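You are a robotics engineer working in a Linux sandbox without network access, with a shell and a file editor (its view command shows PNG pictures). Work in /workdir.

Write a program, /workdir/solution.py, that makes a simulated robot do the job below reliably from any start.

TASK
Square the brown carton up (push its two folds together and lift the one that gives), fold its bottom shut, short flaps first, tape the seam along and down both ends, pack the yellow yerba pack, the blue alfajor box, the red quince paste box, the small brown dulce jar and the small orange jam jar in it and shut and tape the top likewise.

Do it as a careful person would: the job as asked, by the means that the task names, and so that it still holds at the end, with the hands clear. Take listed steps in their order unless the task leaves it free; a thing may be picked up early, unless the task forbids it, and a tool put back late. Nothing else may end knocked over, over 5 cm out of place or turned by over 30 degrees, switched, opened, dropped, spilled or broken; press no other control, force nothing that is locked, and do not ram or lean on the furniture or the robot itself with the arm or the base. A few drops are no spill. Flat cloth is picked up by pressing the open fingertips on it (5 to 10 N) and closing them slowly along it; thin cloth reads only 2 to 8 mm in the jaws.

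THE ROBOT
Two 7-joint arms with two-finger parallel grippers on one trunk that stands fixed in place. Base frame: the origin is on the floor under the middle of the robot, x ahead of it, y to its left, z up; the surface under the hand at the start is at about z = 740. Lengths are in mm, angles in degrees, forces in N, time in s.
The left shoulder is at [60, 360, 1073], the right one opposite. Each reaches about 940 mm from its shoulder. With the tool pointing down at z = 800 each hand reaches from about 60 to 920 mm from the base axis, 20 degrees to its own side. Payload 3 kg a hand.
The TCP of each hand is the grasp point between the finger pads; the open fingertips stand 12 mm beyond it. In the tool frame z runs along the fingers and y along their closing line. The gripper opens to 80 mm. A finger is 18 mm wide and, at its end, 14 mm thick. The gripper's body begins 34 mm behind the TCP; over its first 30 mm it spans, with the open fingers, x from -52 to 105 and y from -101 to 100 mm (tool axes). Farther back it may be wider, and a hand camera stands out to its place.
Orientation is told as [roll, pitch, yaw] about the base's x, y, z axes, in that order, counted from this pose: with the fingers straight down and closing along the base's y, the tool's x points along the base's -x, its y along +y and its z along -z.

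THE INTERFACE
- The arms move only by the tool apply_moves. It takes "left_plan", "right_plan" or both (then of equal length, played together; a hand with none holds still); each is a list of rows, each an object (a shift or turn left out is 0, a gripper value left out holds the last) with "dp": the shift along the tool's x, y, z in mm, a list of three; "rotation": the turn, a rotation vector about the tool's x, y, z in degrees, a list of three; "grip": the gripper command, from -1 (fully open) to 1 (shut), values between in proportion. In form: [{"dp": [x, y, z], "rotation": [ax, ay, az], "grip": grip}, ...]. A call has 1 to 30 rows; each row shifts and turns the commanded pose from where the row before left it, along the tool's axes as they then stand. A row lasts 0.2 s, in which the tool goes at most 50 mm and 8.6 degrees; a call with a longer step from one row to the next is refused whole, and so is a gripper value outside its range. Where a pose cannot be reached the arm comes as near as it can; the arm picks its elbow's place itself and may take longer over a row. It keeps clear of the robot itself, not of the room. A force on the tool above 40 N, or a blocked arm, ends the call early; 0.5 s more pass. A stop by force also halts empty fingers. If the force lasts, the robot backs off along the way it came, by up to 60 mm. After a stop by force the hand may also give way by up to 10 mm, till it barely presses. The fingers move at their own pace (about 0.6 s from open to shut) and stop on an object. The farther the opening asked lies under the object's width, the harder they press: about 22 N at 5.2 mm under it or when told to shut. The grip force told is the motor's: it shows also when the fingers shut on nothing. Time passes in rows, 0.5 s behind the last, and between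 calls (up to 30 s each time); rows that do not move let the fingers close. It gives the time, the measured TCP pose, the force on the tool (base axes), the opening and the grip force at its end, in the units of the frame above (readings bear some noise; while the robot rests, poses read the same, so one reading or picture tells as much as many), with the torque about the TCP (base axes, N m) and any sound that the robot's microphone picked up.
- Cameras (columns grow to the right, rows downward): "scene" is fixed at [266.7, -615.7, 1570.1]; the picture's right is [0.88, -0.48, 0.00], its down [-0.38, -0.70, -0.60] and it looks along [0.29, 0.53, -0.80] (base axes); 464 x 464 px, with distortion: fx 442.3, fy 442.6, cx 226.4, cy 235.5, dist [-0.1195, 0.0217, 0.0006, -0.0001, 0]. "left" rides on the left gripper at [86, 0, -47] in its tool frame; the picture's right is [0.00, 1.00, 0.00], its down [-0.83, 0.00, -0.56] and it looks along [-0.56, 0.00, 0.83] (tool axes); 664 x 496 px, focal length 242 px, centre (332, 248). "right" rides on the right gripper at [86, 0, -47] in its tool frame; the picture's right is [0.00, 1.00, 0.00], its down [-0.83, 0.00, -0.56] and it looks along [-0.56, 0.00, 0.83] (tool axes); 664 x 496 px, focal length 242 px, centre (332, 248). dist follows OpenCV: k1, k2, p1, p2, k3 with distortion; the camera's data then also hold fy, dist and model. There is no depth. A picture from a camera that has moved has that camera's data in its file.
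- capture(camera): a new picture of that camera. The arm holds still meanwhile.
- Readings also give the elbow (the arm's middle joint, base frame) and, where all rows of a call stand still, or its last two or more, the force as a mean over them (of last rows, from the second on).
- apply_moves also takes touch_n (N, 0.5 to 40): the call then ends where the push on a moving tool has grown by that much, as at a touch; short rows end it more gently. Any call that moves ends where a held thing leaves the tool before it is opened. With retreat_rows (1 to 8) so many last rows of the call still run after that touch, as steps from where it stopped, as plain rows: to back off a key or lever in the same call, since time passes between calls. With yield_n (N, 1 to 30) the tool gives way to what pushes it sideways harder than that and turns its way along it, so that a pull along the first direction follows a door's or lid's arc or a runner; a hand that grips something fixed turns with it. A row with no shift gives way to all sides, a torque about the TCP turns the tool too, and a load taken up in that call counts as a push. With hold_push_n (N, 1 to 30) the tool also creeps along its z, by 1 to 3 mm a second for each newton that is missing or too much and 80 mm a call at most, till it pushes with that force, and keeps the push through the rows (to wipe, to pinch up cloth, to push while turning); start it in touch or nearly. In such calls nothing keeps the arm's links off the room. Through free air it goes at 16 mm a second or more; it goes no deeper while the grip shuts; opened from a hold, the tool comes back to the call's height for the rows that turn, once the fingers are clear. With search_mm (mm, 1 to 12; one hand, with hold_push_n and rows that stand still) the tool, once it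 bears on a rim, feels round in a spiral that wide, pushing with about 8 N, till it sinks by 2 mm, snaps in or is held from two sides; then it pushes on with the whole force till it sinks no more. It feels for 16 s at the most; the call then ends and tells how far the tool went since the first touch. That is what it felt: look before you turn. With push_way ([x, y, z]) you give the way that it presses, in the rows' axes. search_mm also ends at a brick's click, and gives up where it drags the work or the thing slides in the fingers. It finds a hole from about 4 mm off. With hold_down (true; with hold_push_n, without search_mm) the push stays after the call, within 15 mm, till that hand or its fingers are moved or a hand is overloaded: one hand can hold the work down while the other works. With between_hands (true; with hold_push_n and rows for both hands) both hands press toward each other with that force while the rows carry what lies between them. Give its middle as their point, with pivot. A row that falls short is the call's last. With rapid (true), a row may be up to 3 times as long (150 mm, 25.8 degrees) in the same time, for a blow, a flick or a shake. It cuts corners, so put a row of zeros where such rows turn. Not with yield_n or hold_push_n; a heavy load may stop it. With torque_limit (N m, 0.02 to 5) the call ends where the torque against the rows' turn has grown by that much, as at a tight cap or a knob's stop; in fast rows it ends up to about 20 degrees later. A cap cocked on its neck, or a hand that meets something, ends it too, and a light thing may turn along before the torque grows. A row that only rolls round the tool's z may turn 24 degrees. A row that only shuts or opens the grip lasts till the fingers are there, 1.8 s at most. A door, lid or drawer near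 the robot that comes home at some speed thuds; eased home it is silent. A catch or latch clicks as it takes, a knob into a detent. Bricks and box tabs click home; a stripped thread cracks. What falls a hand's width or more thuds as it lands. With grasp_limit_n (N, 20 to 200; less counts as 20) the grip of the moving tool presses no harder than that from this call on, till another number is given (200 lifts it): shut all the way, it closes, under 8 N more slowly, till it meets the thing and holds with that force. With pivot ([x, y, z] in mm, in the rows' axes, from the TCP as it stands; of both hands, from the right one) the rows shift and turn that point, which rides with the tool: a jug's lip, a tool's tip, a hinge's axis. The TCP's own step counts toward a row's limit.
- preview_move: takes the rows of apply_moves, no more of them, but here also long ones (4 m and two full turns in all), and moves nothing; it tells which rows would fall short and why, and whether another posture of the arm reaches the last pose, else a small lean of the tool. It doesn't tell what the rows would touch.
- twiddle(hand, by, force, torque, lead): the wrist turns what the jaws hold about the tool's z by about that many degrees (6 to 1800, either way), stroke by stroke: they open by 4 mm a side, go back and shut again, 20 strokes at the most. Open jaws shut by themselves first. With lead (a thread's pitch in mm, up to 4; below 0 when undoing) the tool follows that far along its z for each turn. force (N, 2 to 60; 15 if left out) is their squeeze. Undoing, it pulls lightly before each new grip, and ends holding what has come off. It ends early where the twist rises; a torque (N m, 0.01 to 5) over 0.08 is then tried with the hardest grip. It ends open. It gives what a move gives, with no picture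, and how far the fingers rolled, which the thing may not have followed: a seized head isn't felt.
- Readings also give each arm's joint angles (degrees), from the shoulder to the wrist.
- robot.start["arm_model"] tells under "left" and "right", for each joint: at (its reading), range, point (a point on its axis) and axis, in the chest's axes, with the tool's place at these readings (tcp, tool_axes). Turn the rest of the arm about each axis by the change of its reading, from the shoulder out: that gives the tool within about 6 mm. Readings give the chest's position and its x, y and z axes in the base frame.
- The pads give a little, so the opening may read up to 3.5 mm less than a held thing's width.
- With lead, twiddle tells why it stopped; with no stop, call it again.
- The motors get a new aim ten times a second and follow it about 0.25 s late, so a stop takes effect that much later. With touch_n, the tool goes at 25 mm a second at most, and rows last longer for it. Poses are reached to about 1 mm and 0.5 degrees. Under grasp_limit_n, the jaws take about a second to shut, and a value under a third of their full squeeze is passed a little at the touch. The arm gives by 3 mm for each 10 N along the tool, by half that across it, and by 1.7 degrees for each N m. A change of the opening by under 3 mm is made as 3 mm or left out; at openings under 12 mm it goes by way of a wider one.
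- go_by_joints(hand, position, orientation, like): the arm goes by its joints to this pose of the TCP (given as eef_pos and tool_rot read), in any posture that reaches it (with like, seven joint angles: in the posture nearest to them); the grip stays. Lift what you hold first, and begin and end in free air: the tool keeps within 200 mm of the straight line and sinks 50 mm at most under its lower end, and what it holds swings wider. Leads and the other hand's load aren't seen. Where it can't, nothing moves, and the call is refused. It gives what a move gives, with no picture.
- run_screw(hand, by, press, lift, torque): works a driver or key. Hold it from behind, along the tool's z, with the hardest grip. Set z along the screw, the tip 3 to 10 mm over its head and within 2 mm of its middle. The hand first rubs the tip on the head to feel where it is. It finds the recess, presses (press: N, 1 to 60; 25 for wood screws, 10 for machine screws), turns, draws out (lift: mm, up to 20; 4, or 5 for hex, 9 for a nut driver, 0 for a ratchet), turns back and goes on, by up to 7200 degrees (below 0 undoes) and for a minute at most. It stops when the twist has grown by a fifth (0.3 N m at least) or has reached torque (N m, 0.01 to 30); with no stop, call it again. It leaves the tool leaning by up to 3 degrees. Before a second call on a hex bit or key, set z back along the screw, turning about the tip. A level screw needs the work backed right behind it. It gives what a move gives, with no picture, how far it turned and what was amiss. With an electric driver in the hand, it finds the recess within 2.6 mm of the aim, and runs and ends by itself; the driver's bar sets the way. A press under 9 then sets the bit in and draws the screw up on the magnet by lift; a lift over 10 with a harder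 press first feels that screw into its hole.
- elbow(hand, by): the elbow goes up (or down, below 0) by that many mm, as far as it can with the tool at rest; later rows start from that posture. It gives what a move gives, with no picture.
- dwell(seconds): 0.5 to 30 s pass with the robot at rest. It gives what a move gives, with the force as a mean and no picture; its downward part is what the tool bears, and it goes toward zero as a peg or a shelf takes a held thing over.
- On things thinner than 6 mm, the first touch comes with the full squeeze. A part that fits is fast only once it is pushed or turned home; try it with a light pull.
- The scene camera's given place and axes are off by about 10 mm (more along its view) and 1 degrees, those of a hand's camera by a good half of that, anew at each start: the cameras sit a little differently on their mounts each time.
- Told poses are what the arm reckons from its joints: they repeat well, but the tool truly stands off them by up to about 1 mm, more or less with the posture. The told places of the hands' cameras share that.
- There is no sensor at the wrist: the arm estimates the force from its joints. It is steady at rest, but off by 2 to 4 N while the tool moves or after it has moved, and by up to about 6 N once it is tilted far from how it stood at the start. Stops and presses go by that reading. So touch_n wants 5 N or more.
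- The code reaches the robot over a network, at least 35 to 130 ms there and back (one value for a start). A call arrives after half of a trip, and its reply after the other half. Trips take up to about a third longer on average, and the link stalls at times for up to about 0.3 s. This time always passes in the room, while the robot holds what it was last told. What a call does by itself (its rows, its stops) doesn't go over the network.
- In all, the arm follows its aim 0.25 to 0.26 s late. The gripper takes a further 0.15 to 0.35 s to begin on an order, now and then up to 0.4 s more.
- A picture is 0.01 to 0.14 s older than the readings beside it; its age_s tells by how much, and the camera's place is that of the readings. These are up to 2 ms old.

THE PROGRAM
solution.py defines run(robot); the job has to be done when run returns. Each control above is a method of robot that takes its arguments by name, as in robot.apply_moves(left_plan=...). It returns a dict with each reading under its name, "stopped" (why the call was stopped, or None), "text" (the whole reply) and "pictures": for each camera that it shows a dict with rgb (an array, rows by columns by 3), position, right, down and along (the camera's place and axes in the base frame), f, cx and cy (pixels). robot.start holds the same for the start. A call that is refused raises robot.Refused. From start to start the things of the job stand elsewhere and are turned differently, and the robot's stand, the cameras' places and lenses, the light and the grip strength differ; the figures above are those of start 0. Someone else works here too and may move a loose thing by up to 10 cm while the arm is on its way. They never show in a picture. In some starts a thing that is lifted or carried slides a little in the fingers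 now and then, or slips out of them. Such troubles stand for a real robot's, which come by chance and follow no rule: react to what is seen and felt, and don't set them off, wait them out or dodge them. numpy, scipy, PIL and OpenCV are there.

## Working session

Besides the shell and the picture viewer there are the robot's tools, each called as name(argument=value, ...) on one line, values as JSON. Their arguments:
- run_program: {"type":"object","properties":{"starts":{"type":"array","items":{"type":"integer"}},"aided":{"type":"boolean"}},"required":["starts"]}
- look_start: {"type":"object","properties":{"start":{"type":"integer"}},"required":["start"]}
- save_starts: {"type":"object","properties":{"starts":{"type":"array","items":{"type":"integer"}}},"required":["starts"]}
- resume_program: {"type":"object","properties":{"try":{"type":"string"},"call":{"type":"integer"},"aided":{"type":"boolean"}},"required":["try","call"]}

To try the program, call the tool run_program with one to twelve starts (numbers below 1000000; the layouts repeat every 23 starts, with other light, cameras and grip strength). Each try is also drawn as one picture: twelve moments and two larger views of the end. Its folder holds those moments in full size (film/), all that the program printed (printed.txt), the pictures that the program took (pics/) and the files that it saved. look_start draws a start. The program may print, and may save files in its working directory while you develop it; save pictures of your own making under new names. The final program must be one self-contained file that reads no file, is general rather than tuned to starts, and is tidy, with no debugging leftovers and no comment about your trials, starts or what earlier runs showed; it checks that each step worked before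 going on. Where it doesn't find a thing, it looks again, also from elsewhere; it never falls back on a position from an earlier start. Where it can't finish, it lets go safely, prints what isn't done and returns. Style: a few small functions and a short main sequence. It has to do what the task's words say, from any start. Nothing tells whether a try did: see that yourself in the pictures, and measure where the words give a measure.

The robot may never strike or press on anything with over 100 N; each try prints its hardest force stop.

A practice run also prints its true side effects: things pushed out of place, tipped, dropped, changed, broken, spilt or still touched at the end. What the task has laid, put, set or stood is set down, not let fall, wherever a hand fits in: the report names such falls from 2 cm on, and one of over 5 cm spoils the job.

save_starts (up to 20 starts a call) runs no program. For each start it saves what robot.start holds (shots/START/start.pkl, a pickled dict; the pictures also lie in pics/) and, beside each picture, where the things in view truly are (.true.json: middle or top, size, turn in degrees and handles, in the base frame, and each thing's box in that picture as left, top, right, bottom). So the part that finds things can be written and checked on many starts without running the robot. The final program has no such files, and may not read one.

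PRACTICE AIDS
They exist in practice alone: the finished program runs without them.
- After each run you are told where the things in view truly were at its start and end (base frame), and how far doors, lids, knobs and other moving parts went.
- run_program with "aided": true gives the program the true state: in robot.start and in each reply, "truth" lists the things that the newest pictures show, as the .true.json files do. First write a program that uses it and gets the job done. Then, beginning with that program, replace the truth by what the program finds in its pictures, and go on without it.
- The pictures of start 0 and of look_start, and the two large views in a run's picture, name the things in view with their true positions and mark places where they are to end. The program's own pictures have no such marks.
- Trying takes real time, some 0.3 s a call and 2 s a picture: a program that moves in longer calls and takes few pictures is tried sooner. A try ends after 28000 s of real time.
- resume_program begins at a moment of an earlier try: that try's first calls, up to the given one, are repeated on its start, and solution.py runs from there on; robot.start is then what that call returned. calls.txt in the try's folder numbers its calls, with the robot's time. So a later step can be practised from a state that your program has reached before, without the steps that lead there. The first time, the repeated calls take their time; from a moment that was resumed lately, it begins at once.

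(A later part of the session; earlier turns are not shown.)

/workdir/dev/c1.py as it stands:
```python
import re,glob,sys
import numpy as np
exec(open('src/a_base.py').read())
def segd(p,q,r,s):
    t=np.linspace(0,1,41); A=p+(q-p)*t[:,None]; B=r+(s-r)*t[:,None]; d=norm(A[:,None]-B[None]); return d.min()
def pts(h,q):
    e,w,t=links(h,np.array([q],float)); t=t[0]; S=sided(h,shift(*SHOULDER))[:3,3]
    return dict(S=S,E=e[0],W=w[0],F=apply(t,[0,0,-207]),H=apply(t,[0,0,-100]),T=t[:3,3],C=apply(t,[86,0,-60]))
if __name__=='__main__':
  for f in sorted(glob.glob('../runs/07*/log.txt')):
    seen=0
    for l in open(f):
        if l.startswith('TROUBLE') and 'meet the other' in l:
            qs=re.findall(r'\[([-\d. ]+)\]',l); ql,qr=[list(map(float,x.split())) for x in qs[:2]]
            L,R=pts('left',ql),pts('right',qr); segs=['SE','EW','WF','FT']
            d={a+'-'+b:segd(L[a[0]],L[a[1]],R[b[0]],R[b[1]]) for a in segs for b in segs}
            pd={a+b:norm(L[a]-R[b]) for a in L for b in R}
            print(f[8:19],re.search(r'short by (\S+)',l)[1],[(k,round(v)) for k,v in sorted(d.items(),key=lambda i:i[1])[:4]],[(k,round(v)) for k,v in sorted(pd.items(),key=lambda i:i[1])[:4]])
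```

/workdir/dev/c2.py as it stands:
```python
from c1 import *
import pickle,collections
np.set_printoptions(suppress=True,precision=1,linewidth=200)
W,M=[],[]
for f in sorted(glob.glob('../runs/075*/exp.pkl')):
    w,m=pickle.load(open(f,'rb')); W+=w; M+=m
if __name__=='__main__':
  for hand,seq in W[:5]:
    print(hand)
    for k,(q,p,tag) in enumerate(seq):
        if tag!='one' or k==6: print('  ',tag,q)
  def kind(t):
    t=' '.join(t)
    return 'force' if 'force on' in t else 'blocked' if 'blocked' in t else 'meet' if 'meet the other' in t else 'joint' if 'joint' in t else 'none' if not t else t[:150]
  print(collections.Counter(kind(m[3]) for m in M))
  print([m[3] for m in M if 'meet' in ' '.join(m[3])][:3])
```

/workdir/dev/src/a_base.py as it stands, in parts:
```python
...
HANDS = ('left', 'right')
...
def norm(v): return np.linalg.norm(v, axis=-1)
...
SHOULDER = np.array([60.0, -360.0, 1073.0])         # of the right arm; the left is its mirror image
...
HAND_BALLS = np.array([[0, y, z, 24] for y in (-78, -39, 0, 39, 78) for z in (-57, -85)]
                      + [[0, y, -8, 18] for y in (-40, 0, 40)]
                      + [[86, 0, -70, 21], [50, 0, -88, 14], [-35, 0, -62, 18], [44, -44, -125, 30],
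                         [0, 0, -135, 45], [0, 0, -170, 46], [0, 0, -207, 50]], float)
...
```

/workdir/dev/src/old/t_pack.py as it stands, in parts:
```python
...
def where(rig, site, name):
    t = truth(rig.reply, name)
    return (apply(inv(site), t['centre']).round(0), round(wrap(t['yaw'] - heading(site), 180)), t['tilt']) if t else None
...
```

```bash
cd /workdir/dev; cat > c4.py <<'EOF'
from c2 import *
def turned(axes, angles): return Rotation.from_euler(axes, angles, degrees=True).as_matrix()
def frames(hand,q):
    upper=turned('ZYZ',q[:,:3]); elbow=SHOULDER+upper@[82.5,0,316]; fore=upper@turned('Y',q[:,3:4]); wrist=elbow+fore@[-82.5,0,384]
    l5=fore@turned('Z',q[:,4:5]); head=fore@turned('ZY',q[:,4:6]); tool=head@turned('Z',q[:,6:]); tcp=wrist+head@[-88,0,207]
    return dict(upper=(upper,elbow),fore=(fore,elbow),l5=(l5,wrist),head=(head,wrist),tool=(tool,tcp))
def model(hand,q,S,mirror=True):
    F=frames(hand,q); out=[]
    for link,x,y,z,r in S:
        R,o=F[link]; 
        if hand=='left' and (link=='tool' or not mirror): y=-y
        out.append(o+R@[x,y,z])
    P=np.stack(out,1)
    return P*([1,-1,1] if hand=='left' else 1),np.array([s[4] for s in S])
def sel(f): 
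    m=[x for x in M if f(' '.join(x[3]))]; return {h:np.array([x[1][h] for x in m]) for h in HANDS}
B=sel(lambda t:'meet the other' in t and 'force' not in t and 'blocked' not in t); Fo=sel(lambda t:'force on' in t)
HB=[('tool',*b) for b in HAND_BALLS]
def gap(Q,S,mirror=True,skip=None):
    (A,r),(C,_)=(model(h,Q[h],S,mirror) for h in HANDS); d=norm(A[:,:,None]-C[:,None])-r[:,None]-r
    if skip is not None: d=np.where(skip[:,None]&skip[None],999,d)
    k=d.reshape(len(d),-1).argmin(1); return d.min((1,2)),k//len(S),k%len(S)
if __name__=='__main__':
  old=HB+[('fore',-82.5*f,0,384*f,70) for f in np.linspace(0,1,6)]+[('upper',-82.5*f,0,-316*f,75) for f in (.25,.5,.75,1)]
  for name,S in dict(old=old,
    franka=HB+[('head',-88,0,-20,48),('head',-44,0,0,48),('head',0,0,0,55),('l5',0,70,0,55),('l5',0,80,-70,35),('l5',0,70,-140,35),('l5',0,20,-200,55),('l5',0,0,-260,60),('l5',0,0,-320,60),('fore',0,50,0,60),('fore',0,-50,0,60)]+[('upper',-82.5,0,z,62) for z in (-80,-160,-240,-316)],
    frankaM=HB+[('head',-88,0,-20,48),('head',-44,0,0,48),('head',0,0,0,55),('l5',0,-70,0,55),('l5',0,-80,-70,35),('l5',0,-70,-140,35),('l5',0,-20,-200,55),('l5',0,0,-260,60),('l5',0,0,-320,60),('fore',0,50,0,60),('fore',0,-50,0,60)]+[('upper',-82.5,0,z,62) for z in (-80,-160,-240,-316)]).items():
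    for mirror in (True,False):
        skip=np.array([s[0]=='tool' and s[3]>-100 for s in S]); g,i,j=gap(B,S,mirror,skip)
        print(name,mirror,np.percentile(g,[0,5,25,50,75,95,100]).round(),'sd',g.std().round(1))
EOF
python3 c4.py
```

```text
old True [-57. -12.   5.  23.  41.  68. 114.] sd 26.2
old False [-57. -12.   5.  23.  41.  68. 114.] sd 26.2
franka True [-29. -11.   2.   7.  13.  21.  31.] sd 9.6
franka False [-29.  -8.   3.  10.  25.  72.  82.] sd 22.7
frankaM True [-29.  -7.   5.  19.  49.  80. 119.] sd 29.1
frankaM False [-41. -11.   3.  11.  28.  74.  81.] sd 24.5
```

```bash
cd /workdir/dev; cat > c5.py <<'EOF'
from c4 import *
ARM=[('head',-88,0,-20,48),('head',-44,0,0,48),('head',0,0,0,55),('l5',0,70,0,55),('l5',0,80,-70,35),('l5',0,70,-140,35),('l5',0,20,-200,55),('l5',0,0,-260,60),('l5',0,0,-320,60),('fore',0,50,0,60),('fore',0,-50,0,60),('upper',-82.5,0,-80,62),('upper',-82.5,0,-160,62)]
x0=np.array([s[1:] for s in ARM],float).ravel()
def S(x): return HB+[(s[0],*v) for s,v in zip(ARM,x.reshape(-1,4))]
for cut in (-100,-130,-175,-210):
    skip=np.array([s[0]=='tool' and s[3]>cut for s in S(x0)])
    g=gap(B,S(x0),True,skip)[0]; print(cut,np.percentile(g,[0,5,25,50,75,95,100]).round())
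skip=np.array([s[0]=='tool' and s[3]>-130 for s in S(x0)])
r=least_squares(lambda x:np.append(gap(B,S(x[1:]),True,skip)[0]-x[0],(x[1:]-x0)/4),np.append(8,x0),loss='soft_l1',f_scale=4,diff_step=None,max_nfev=40)
print(r.x[0]); [print(s[0],v.round()) for s,v in zip(ARM,r.x[1:].reshape(-1,4))]
g,i,j=gap(B,S(r.x[1:]),True,skip); print(np.percentile(g,[0,5,25,50,75,95,100]).round())
SS=S(r.x[1:])
for k in np.argsort(g)[[0,1,2,3,4,5,-6,-5,-4,-3,-2,-1]]: print(round(g[k]),SS[i[k]][0],np.round(SS[i[k]][1:]),SS[j[k]][0],np.round(SS[j[k]][1:]))
g,i,j=gap(Fo,SS,True); print('force',np.percentile(g,[0,5,25,50,75,95,100]).round())
EOF
python3 c5.py
```

```text
-100 [-29. -11.   2.   7.  13.  21.  31.]
-130 [-25.  -4.   2.   8.  13.  24.  42.]
-175 [-23.  -3.   3.   9.  14.  27.  56.]
-210 [-22.  -3.   4.  10.  16.  29.  70.]
4.08836060129458
head [-82.  -3. -42.  47.]
head [-44.  -0.  -0.  48.]
head [ -0. -17. -13.  55.]
l5 [ 4. 74. -5. 58.]
l5 [  3.  59. -82.  50.]
l5 [  -2.   61. -143.   40.]
l5 [  -2.   37. -197.   46.]
l5 [  -0.   -4. -255.   62.]
l5 [  -4.   -0. -321.   56.]
fore [ 4. 52.  2. 63.]
fore [  0. -50.   0.  60.]
upper [-82.   0. -80.  62.]
upper [ -82.    0. -160.   62.]
[-25.  -5.   1.   4.   7.  18.  42.]
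-25 tool [   0.    0. -135.   45.] tool [  44.  -44. -125.   30.]
-23 l5 [ 4. 74. -5. 58.] tool [  44.  -44. -125.   30.]
-23 tool [   0.    0. -170.   46.] tool [  44.  -44. -125.   30.]
-23 tool [  44.  -44. -125.   30.] tool [   0.    0. -207.   50.]
-16 tool [  44.  -44. -125.   30.] l5 [ 4. 74. -5. 58.]
-12 l5 [ 4. 74. -5. 58.] tool [  44.  -44. -125.   30.]
21 l5 [ 4. 74. -5. 58.] tool [   0.    0. -135.   45.]
22 l5 [ 4. 74. -5. 58.] tool [ 86.   0. -70.  21.]
25 tool [   0.    0. -135.   45.] tool [  0. -40.  -8.  18.]
26 tool [   0.    0. -207.   50.] tool [   0.    0. -207.   50.]
27 tool [   0.    0. -207.   50.] tool [  0.  78. -57.  24.]
42 tool [   0.    0. -135.   45.] tool [-35.   0. -62.  18.]
force [-20. -11.  -2.   3.   6.  11.  25.]
```

```bash
cd /workdir/dev; sed -i "s/if hand=='left' and (link=='tool' or not mirror): y=-y/if hand=='left' and not mirror: y=-y/" c4.py; cat > c5.py <<'EOF'
from c4 import *
HB=[b for b in HB if b[3]>-100]
for by in (-44,44):
  ARM=[('tool',44,by,-125,30),('tool',0,0,-140,45),('tool',0,0,-190,48),('head',-84,0,-35,48),('head',0,-15,-10,55),('l5',0,74,0,58),('l5',0,60,-85,48),('l5',0,55,-160,42),('l5',0,0,-250,60),('l5',0,0,-320,58),('fore',0,50,0,62),('fore',0,-50,0,62),('upper',-82.5,0,-80,62),('upper',-82.5,0,-160,62)]
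  x0=np.array([s[1:] for s in ARM],float).ravel()
  def S(x): return HB+[(s[0],*v) for s,v in zip(ARM,x.reshape(-1,4))]
  skip=np.arange(len(S(x0)))<len(HB)
  g=gap(B,S(x0),True,skip)[0]; print(by,np.percentile(g,[0,5,25,50,75,95,100]).round())
  r=least_squares(lambda x:np.append(gap(B,S(x[1:]),True,skip)[0]-x[0],(x[1:]-x0)/4),np.append(8,x0),loss='soft_l1',f_scale=4,diff_step=None,max_nfev=40)
  print(r.x[0],r.cost); print([(s[0],*v.round().astype(int).tolist()) for s,v in zip(ARM,r.x[1:].reshape(-1,4))])
  g,i,j=gap(B,S(r.x[1:]),True,skip); print(np.percentile(g,[0,5,25,50,75,95,100]).round())
  SS=S(r.x[1:])
  for k in np.argsort(g)[[0,1,2,-4,-3,-2,-1]]: print(round(g[k]),SS[i[k]][0],np.round(SS[i[k]][1:]),SS[j[k]][0],np.round(SS[j[k]][1:]))
  g,i,j=gap(Fo,SS,True); print('force',np.percentile(g,[0,5,25,50,75,95,100]).round(), collections.Counter((a<len(HB))+(b<len(HB)) for a,b in zip(i.tolist(),j.tolist())))
EOF
python3 c5.py
```

```text
-44 [-27. -12.   1.   4.   7.  17.  42.]
7.791345398721857 1562.9688013611699
[('tool', 41, -48, -120, 4), ('tool', 1, 5, -132, 44), ('tool', 1, -3, -193, 45), ('head', -79, -1, -36, 49), ('head', -1, -24, -20, 52), ('l5', 2, 79, -3, 53), ('l5', 3, 64, -84, 45), ('l5', 2, 61, -159, 37), ('l5', -1, 0, -250, 57), ('l5', -3, -5, -320, 57), ('fore', 5, 50, 1, 62), ('fore', 0, -50, 0, 62), ('upper', -82, 0, -80, 62), ('upper', -82, 0, -160, 62)]
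[-3.  0.  5.  8. 10. 20. 38.]
-3 tool [  0. -78. -85.  24.] tool [   1.    5. -132.   44.]
-2 tool [  0.  78. -85.  24.] tool [   1.   -3. -193.   45.]
-2 tool [ 86.   0. -70.  21.] l5 [  3.  64. -84.  45.]
25 tool [   1.   -3. -193.   45.] tool [  0.  78. -57.  24.]
29 tool [  0.  78. -85.  24.] tool [   1.    5. -132.   44.]
34 tool [   1.    5. -132.   44.] tool [  0.  78. -85.  24.]
38 tool [   1.    5. -132.   44.] tool [-35.   0. -62.  18.]
force [-20. -11.  -1.   3.   7.  13.  25.] Counter({2: 60, 1: 3})
44 [-45. -14.  -0.   3.   7.  13.  25.]
7.2757990095232286 1092.225480847216
[('tool', 4, 80, -104, 16), ('tool', -2, -12, -125, 46), ('tool', 1, -2, -193, 45), ('head', -82, -1, -37, 47), ('head', -1, -24, -18, 52), ('l5', 1, 80, -1, 51), ('l5', 1, 65, -86, 46), ('l5', 2, 62, -157, 36), ('l5', -1, 0, -250, 58), ('l5', -4, -4, -320, 59), ('fore', 4, 50, 1, 62), ('fore', 0, -50, 0, 62), ('upper', -82, 0, -80, 62), ('upper', -82, 0, -160, 62)]
[-14.   1.   5.   7.   9.  13.  26.]
-14 tool [   4.   80. -104.   16.] tool [  0. -40.  -8.  18.]
-4 tool [   4.   80. -104.   16.] tool [ 0. 40. -8. 18.]
-3 tool [  -2.  -12. -125.   46.] tool [  0. -40.  -8.  18.]
20 l5 [  1.  65. -86.  46.] head [-82.  -1. -37.  47.]
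22 l5 [ 1. 80. -1. 51.] tool [  -2.  -12. -125.   46.]
22 tool [-35.   0. -62.  18.] tool [  -2.  -12. -125.   46.]
26 tool [   1.   -2. -193.   45.] tool [  0.  78. -57.  24.]
force [-20. -11.  -1.   3.   6.  11.  25.] Counter({2: 59, 1: 4})
```

```bash
cd /workdir/runs; awk '/STEP 1 /,/STEP 2 /' 074_start9/log.txt | cut -c1-170 | grep -v go_by | head -50; echo; awk '/STEP 6 /,0' 074_start17/log.txt | cut -c1-150 | grep -E "^(F|RETRY|V|STEP|L)" | head -30
```

```text
STEP 1 square the carton 57
  58 apply [20,-22,9,140,5,52,-4] l [1,0,1] [3,-1,-2] 80.1 80.1 
  62 apply [24,6,14,114,15,56,-80] l [0,-2,1] [3,-1,0] 80.1 80.1 
  63 apply [3,-31,5,147,6,54,-16] r [0,-2,2] [3,-1,0] 80.1 80.1 
  68 apply [-74,-57,39,156,45,86,-131] r [1,0,1] [2,1,-1] 80.1 80.1 
F 70 carton [ 414. -165.   10.] [2.] [0.91] err [-0.6  0.5] 0.6 Bb0 Br-0 Tb0 Tf0 Tl0 Tr-0 w2
SITE [ 449. -136.   12.]
  71 apply [-74,-57,39,156,45,86,-131] r [1,-1,1] [2,1,-1] 80.1 80.1 
  75 apply [-71,-27,99,155,55,33,-31] r [1,-2,1] [2,-2,-2] 80.1 80.1 
R [0.87]
  78 apply [-94,-33,126,150,72,28,-43] r [0,-2,0] [1,-1,-1] 80.1 80.1 
  79 apply [-96,-35,128,148,75,28,-46] r [0,-2,0] [-4,0,27] 80.1 79.8 
  80 apply [-96,-36,128,148,75,28,-45] r [1,-2,0] [2,0,0] 80.1 80.1 stopped in row 3 (right hand): the force on the tool passed its limit at 40 N (the readings are from a
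TROUBLE ['stops so far: 1, the hardest at 40 N', 'stopped in row 3 (right hand): the force on the tool passed its limit at 40 N (the readings are from after the stop); th
RETRY 80 stopped in row 3 (right hand): the force on the tool passed its limit at 40 N (the readings are from after the stop); the commanded pose is now the measured one
  81 dwell  [1,-2,0] [1,-1,1] 80.1 80.1 
  82 apply [24,6,14,114,15,56,-80] l [1,-2,0] [1,-1,1] 80.1 80.1 
  83 apply [23,5,14,113,15,59,-80] l [2,0,1] [2,-1,1] 80.1 80.1 
  84 apply [-96,-36,128,148,75,28,-45] r [2,0,1] [3,-1,0] 80.1 80.1 
  85 apply [-92,-33,123,150,70,29,-42] r [2,0,1] [2,-1,-2] 80.1 80.1 
  86 apply [23,5,14,113,15,59,-80] l [2,0,1] [2,-1,-1] 80.1 80.1 
  87 apply [-44,-41,62,151,42,59,-25] r [2,1,2] [1,1,-2] 80.1 80.1 
  88 apply [23,5,14,113,15,59,-80] l [2,1,2] [1,1,-2] 80.1 80.1 
  90 apply [24,6,14,114,15,56,-80] l [1,1,2] [1,1,-2] 80.1 80.1 
  91 apply [-44,-41,62,151,42,59,-25] r [1,1,2] [1,1,-1] 80.1 80.1 
  96 apply [-74,-57,39,156,45,86,-131] r [2,0,2] [2,-2,-1] 80.1 80.1 
F 98 carton [ 417. -164.   10.] [2.] [0.89] err [-0.3 -0.1] 0.5 Bb0 Bf0 Bl0 Br-0 Tb0 Tf0 Tl0 Tr-0 w2
  99 apply [24,6,14,114,15,56,-80] l [2,0,2] [2,-2,-1] 80.1 80.1 
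  101 apply [16,7,22,114,14,56,-80] l [2,-1,2] [2,-2,-1] 80.1 80.1 
  102 apply [-74,-57,39,156,45,86,-131] r [2,-1,1] [2,-2,0] 80.1 80.1 
  104 apply [-72,-55,38,156,44,84,-129] r [2,-1,1] [2,-1,0] 80.1 80.1 
F 106 carton [ 417. -164.   11.] [2.] [0.87] err [-0.4 -0. ] 0.5 Bb0 Bf0 Bl0 Br-0 Tb0 Tf0 Tl0 Tr-0 w2
SITE [ 449. -136.   12.]
  107 apply [-72,-55,38,156,44,84,-129] r [2,-1,1] [2,-1,0] 80.1 80.1 
  111 apply [-73,-27,100,154,54,34,-31] r [1,-1,2] [3,1,-3] 80.1 80.1 
R [0.9]
  114 apply [-94,-34,126,149,72,28,-43] r [1,0,1] [2,0,-1] 80.1 80.1 
  115 apply [-96,-36,128,148,75,28,-46] r [2,0,1] [-4,1,23] 80.1 79.8 
  116 apply [-98,-39,129,142,70,31,-41] r [1,-1,1] [-5,-4,23] 80.1 79.8 
  117 apply [-81,-30,108,147,53,36,-29] r [1,-1,1] [2,0,1] 80.1 80.1 
  118 apply [16,7,22,114,14,56,-80] l [1,-1,1] [2,0,0] 80.1 80.1 
  120 apply [14,9,20,111,14,58,-83] l [0,-1,1] [2,0,0] 80.1 80.1 
  121 apply [-81,-30,108,147,53,36,-29] r [0,-1,1] [2,0,0] 80.1 80.1 
  125 apply [-44,-42,22,156,32,69,-110] r [1,0,2] [2,0,0] 80.1 80.1 
F 127 carton [ 449. -140.   12.] [3.] [0.91] err [-0.5  0.6] 0.2 Bb0 Bf0 Bl0 Br-0 Tb0 Tf0 Tl0 Tr-0 w2
SITE [ 449. -140.   12.]
  128 apply [14,9,20,111,14,58,-83] l [1,0,2] [2,0,0] 80.1 80.1 
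  131 apply [52,15,-6,137,8,26,-40] l [1,0,2] [2,0,-1] 80.1 80.1 
  132 apply [-44,-42,22,156,32,69,-110] r [1,0,2] [2,0,-1] 80.1 80.1 
  136 apply [11,6,-15,147,18,31,-32] r [1,0,1] [2,0,-2] 80.1 80.1 

STEP 6 tape the bottom 260
F 265 tape gun [ 399. -552.  -16.]  [0.92] err [-0.3 -0.6] 0.0 
RETRY 276 an arm fell short of its aim
F 295 carton [ 408. -174.   48.] [44. 43. 67. 83.] [0.78] err [-0.8 -0.7] -0.3 Bb44 Bf43 Bl87 Br87 Tb2 Tf0 Tl0 Tr-0 w89
F 301 tape gun [ 414. -525.  -45.]  [0.96] err [-0.  0.] 0.1 
F 309 tape gun [ 414. -525.  -45.]  [0.94] err [-0.2 -0.3] 0.1 
RETRY 321 an arm fell short of its aim
F 347 carton [ 408. -174.   48.] [44. 43. 66. 72.] [0.78] err [-1.  -0.7] -0.2 Bb44 Bf43 Bl87 Br87 Tb2 Tf0 Tl0 Tr-0 w89
F 356 tape gun [ 434. -560.  -32.]  [0.96] err [-0.1 -0.2] -0.1 
F 365 tape gun [ 434. -560.  -32.]  [0.93] err [-0.  -0.3] -0.4 
L 0 0.0
F 436 carton [ 407. -174.   48.] [87. 87. 66. 82.] [0.74] err [0.2 0. ] -0.1 Bb90 Bf90 Bl90 Br90 Tb1 Tf1 Tl0 Tr-0 w89
V tape_shares [1.0, 1.0, 1.0]
STEP 7 turn it upright 436
RETRY 458 stopped in row 3 (right hand): the force on the tool passed its limit at 40 N (the readings are from after the stop); the commanded pose is 
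F 481 carton [ 396. -182.   49.] [-1. 17. -4. 22.] [0.43, 0.52] err [-33.1  -4.6] 88.6 Bb90 Bf90 Bl90 Br90 Tb1 Tf0 Tl1 Tr0 w89
F 513 carton [ 397. -182.   49.] [-5. 14. 38. 19.] [0.52, 0.49] err [-34.1  -4.1] 89.0 Bb90 Bf90 Bl90 Br90 Tb1 Tf0 Tl1 Tr0 w89
RETRY 532 stopped in row 23 (left hand): the force on the tool passed its limit at 41 N (the readings are from after the stop); the commanded pose is 
F 554 carton [ 437. -137.   49.] [-10.  18.  39.  20.] [0.49, 0.51] err [-29.1   1.8] 90.0 Bb90 Bf90 Bl90 Br90 Tb1 Tf0 Tl1 Tr0 w89
RETRY 555 a place is out of the left arm's reach
F 570 carton [ 434. -134.   51.] [-6. 16. 40. 21.] [0.53, 0.53] err [-29.5  -0.3] 88.5 Bb90 Bf90 Bl90 Br90 Tb1 Tf0 Tl1 Tr0 w89
RETRY 571 a place is out of the left arm's reach
FAILED 
```

View /workdir/runs/074_start17/film.png

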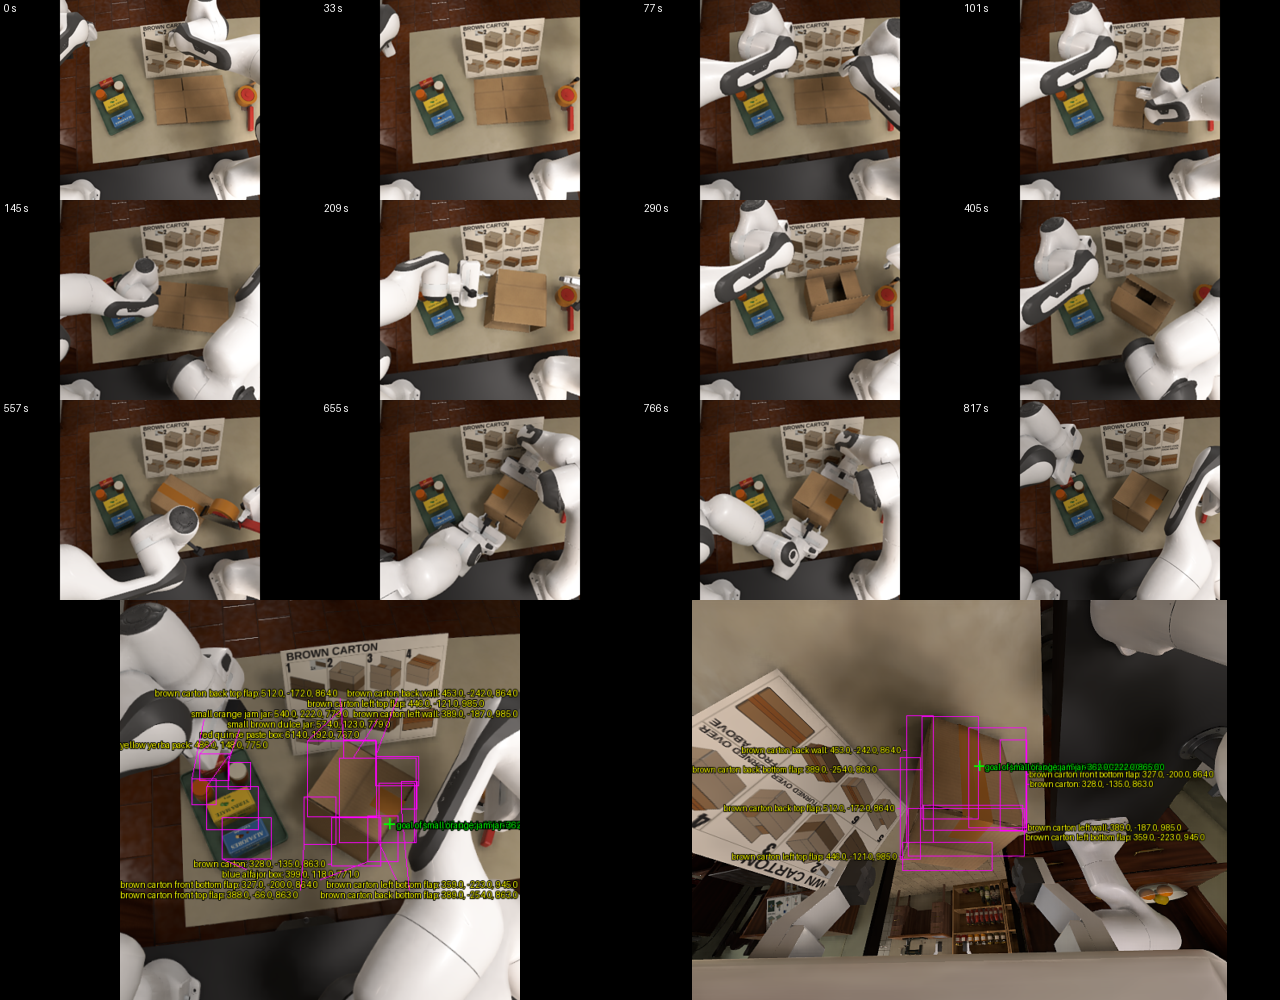

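```bash
cd /workdir/runs; awk '/STEP 7 /,/^F 481/' 074_start17/log.txt | cut -c1-150 | head -32; echo; awk '/STEP 7 /,/STEP 8/' 074_start9/log.txt | cut -c1-150 | grep -v go_by | head -22; for s in 0 1 3 4 14 15 16 17 18 19 20 9; do echo -n "$s: "; awk '/STEP 1 /,/STEP 2 /' 074_start$s/log.txt | grep -A3 "^R " | grep " r " | awk '{print $6}' | tr '\n' ' '; echo; done
```

```text
STEP 7 turn it upright 436
  437 apply [16,-4,17,126,19,56,-88] l [0,-2,0] [0,0,1] 49.5 79.9 
  438 go_by left [0,0,1] [1,0,2] 49.5 79.9 
  439 go_by left [-1,1,2] [0,0,2] 49.5 79.9 
  440 go_by left [0,2,4] [0,0,2] 49.5 79.9 
  441 go_by left [0,0,4] [1,0,2] 49.5 79.9 
  442 go_by left [-1,-1,6] [0,0,2] 49.5 79.9 
  443 apply [36,-4,30,150,-147,45,-196] l [-1,0,5] [1,1,1] 49.5 79.9 
  444 apply [-72,-76,42,161,53,100,-128] r [-1,0,5] [1,2,2] 49.5 50.0 
  445 go_by right [-1,-1,4] [1,-1,1] 49.5 50.0 
  446 go_by right [0,0,4] [0,0,1] 49.5 50.0 
  447 go_by right [-1,0,6] [1,0,0] 49.5 50.0 
  448 apply [-6,26,1,108,39,113,-152] r [-1,-1,6] [1,-1,0] 49.5 50.0 
R [0.76]
  451 apply [37,21,28,148,-155,68,-195] [-6,40,2,106,37,103,-159] lr [0,-1,4] [3,0,1] 49.5 50.0 
  452 apply [37,22,27,146,-156,66,-195] [-5,39,3,109,38,101,-159] lr [0,0,4] [3,0,0] 49.5 50.0 
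  453 apply [37,23,27,145,-156,66,-196] [-4,38,1,110,38,101,-159] lr [-9,6,7] [10,-8,0] 49.7 50.0 
  454 apply [36,8,29,146,-151,54,-196] [-5,29,2,112,39,106,-155] lr [-8,6,3] [8,-8,-3] 49.7 50.0 
  455 apply [112,19,-46,150,-161,66,-112] [1,41,-3,100,42,119,-96] lr [0,0,3] [3,-1,0] 49.5 49.9 stopped in row 19 (right hand): the arm was blocked (
  456 apply [110,20,-44,150,-158,69,-104] [2,42,-4,100,43,120,-88] lr [-2,-1,4] [3,-1,0] 49.7 49.9 stopped in row 4 (right hand): the arm was blocked 
  457 apply [91,17,-23,144,-151,55,-4] [17,37,-22,110,47,110,15] lr [-6,6,7] [10,-7,1] 49.7 50.0 
  458 apply [90,19,-23,144,-151,57,-3] [17,38,-21,109,47,110,14] lr [-3,0,5] [3,-1,0] 49.5 50.0 stopped in row 3 (right hand): the force on the tool p
TROUBLE ['stops so far: 4, the hardest at 40 N', 'stopped in row 3 (right hand): the force on the tool passed its limit at 40 N (the readings are from
RETRY 458 stopped in row 3 (right hand): the force on the tool passed its limit at 40 N (the readings are from after the stop); the commanded pose is 
  459 dwell  [-2,-1,4] [3,-1,0] 49.5 50.0 
  460 apply [90,19,-23,144,-151,57,-3] l [-2,-1,4] [2,-1,0] 49.5 50.0 
  461 apply [91,16,-22,147,-150,58,-4] l [-1,0,4] [2,-1,0] 49.5 50.0 
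  462 apply [17,38,-21,109,47,110,14] r [-1,0,4] [2,-1,0] 49.5 50.0 
  463 apply [15,40,-22,106,46,112,14] r [-1,0,4] [1,-1,-1] 49.5 50.0 
  464 apply [87,-11,-23,149,-144,42,-28] l [-1,0,4] [1,-1,-2] 49.5 50.0 
  465 apply [15,22,-23,107,45,122,26] r [0,-1,4] [2,-1,0] 49.5 50.0 
  466 apply [87,-11,-22,149,-144,42,-28] l [-1,-1,4] [2,-1,0] 79.6 50.0 

STEP 7 turn it upright 387
  388 apply [17,-4,15,126,19,56,-88] l [0,0,2] [2,1,-2] 50.1 80.1 
  394 apply [36,-4,29,149,-147,44,-196] l [-1,0,5] [2,2,-3] 50.1 80.1 
  395 apply [-72,-76,42,161,53,100,-128] r [-1,0,4] [2,1,-3] 50.1 50.1 
  399 apply [-5,26,0,108,39,113,-152] r [-1,0,4] [1,3,0] 50.1 50.1 
R [0.84]
  402 apply [38,21,28,148,-155,68,-195] [-5,41,2,105,37,103,-158] lr [-1,-1,4] [-2,-1,-1] 50.1 50.1 
  403 apply [38,22,27,146,-156,66,-195] [-5,39,2,108,38,101,-159] lr [0,-1,4] [0,0,-1] 50.1 50.1 
  404 apply [38,22,26,144,-156,65,-196] [-3,38,1,109,39,101,-159] lr [-7,7,7] [7,-8,-1] 50.1 50.1 
  405 apply [37,8,28,146,-151,53,-196] [-5,29,2,112,39,106,-155] lr [-8,8,2] [7,-8,-1] 50.1 50.1 
  406 apply [104,23,-35,147,-145,70,-69] [7,42,-12,104,52,118,-51] lr [-7,7,4] [6,-9,1] 50.1 50.1 
  407 apply [91,30,-22,140,-150,60,4] [18,47,-22,106,49,108,10] lr [-8,7,3] [8,-9,-1] 50.1 50.1 
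  408 apply [91,32,-22,140,-150,61,5] [18,48,-22,105,49,107,10] lr [-6,8,9] [7,-8,2] 50.1 50.1 
  409 apply [92,31,-21,142,-149,63,5] [17,50,-23,102,49,109,10] lr [0,1,4] [0,-1,0] 50.1 50.1 stopped in row 5 (right hand): the arm was blocked; the 
  410 apply [92,30,-21,143,-149,64,5] [16,50,-23,100,49,110,11] lr [0,-1,4] [-1,-1,-1] 50.1 50.1 
  411 apply [91,5,-25,150,-150,52,-12] [19,34,-26,106,46,117,18] lr [-1,0,3] [-1,0,0] 50.1 50.1 
  412 apply [91,5,-25,150,-150,52,-12] l [-1,0,4] [-1,0,1] 80.1 50.1 
  419 apply [17,-3,15,125,18,56,-88] l [1,-1,2] [-1,-2,-1] 80.1 50.1 
  420 apply [18,34,-26,106,46,117,18] r [1,-1,2] [-1,-2,-1] 80.1 80.1 
  426 apply [-72,-76,43,161,53,100,-128] r [1,-1,2] [3,1,-1] 80.1 80.1 
F 428 carton [ 410. -174.   47.] [1. 1. 1. 0.] [0.77] err [0.1 0.2] 0.5 Bb90 Bf90 Bl90 Br90 Tb1 Tf0 Tl-0 Tr-0 w89
V tape_shares [0.48, 0.0, 0.0]
0: [0,1,1] [-6,-1,24] [6,-6,19] [-1,-1,3] [-7,-2,24] [-10,-1,23] 
1: [-1,0,-2] [-7,-2,15] [5,0,12] [-1,1,0] [-7,-1,16] [5,0,12] [-1,0,0] [-7,-2,16] [0,-1,14] 
3: [0,2,0] [-8,1,18] [2,0,17] [-1,2,0] [-5,2,18] [4,5,20] [0,2,-1] [-7,2,23] [-8,0,20] 
4: [0,-1,0] [-8,0,20] [8,-4,16] [0,-1,0] [-6,1,20] [6,-4,17] 
14: [0,-1,2] [-4,-1,21] [4,-2,16] 
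15: [1,0,1] [-8,-2,19] [-3,8,18] [-1,-1,0] [-8,-1,20] [0,5,17] 
16: [0,0,0] [-6,0,17] [6,0,17] 
17: [0,-1,3] [-7,-4,24] [7,-1,19] [0,-1,0] [-6,0,27] [6,-1,24] 
18: [-2,-2,0] [-8,-2,20] [3,5,16] 
19: [-2,0,1] [-9,-2,18] [5,-1,17] 
20: [0,0,1] [-6,-1,18] [7,-3,15] 
9: [1,-1,-1] [-4,0,27] [2,0,0] [2,0,-1] [-4,1,23] [-5,-4,23] 
```

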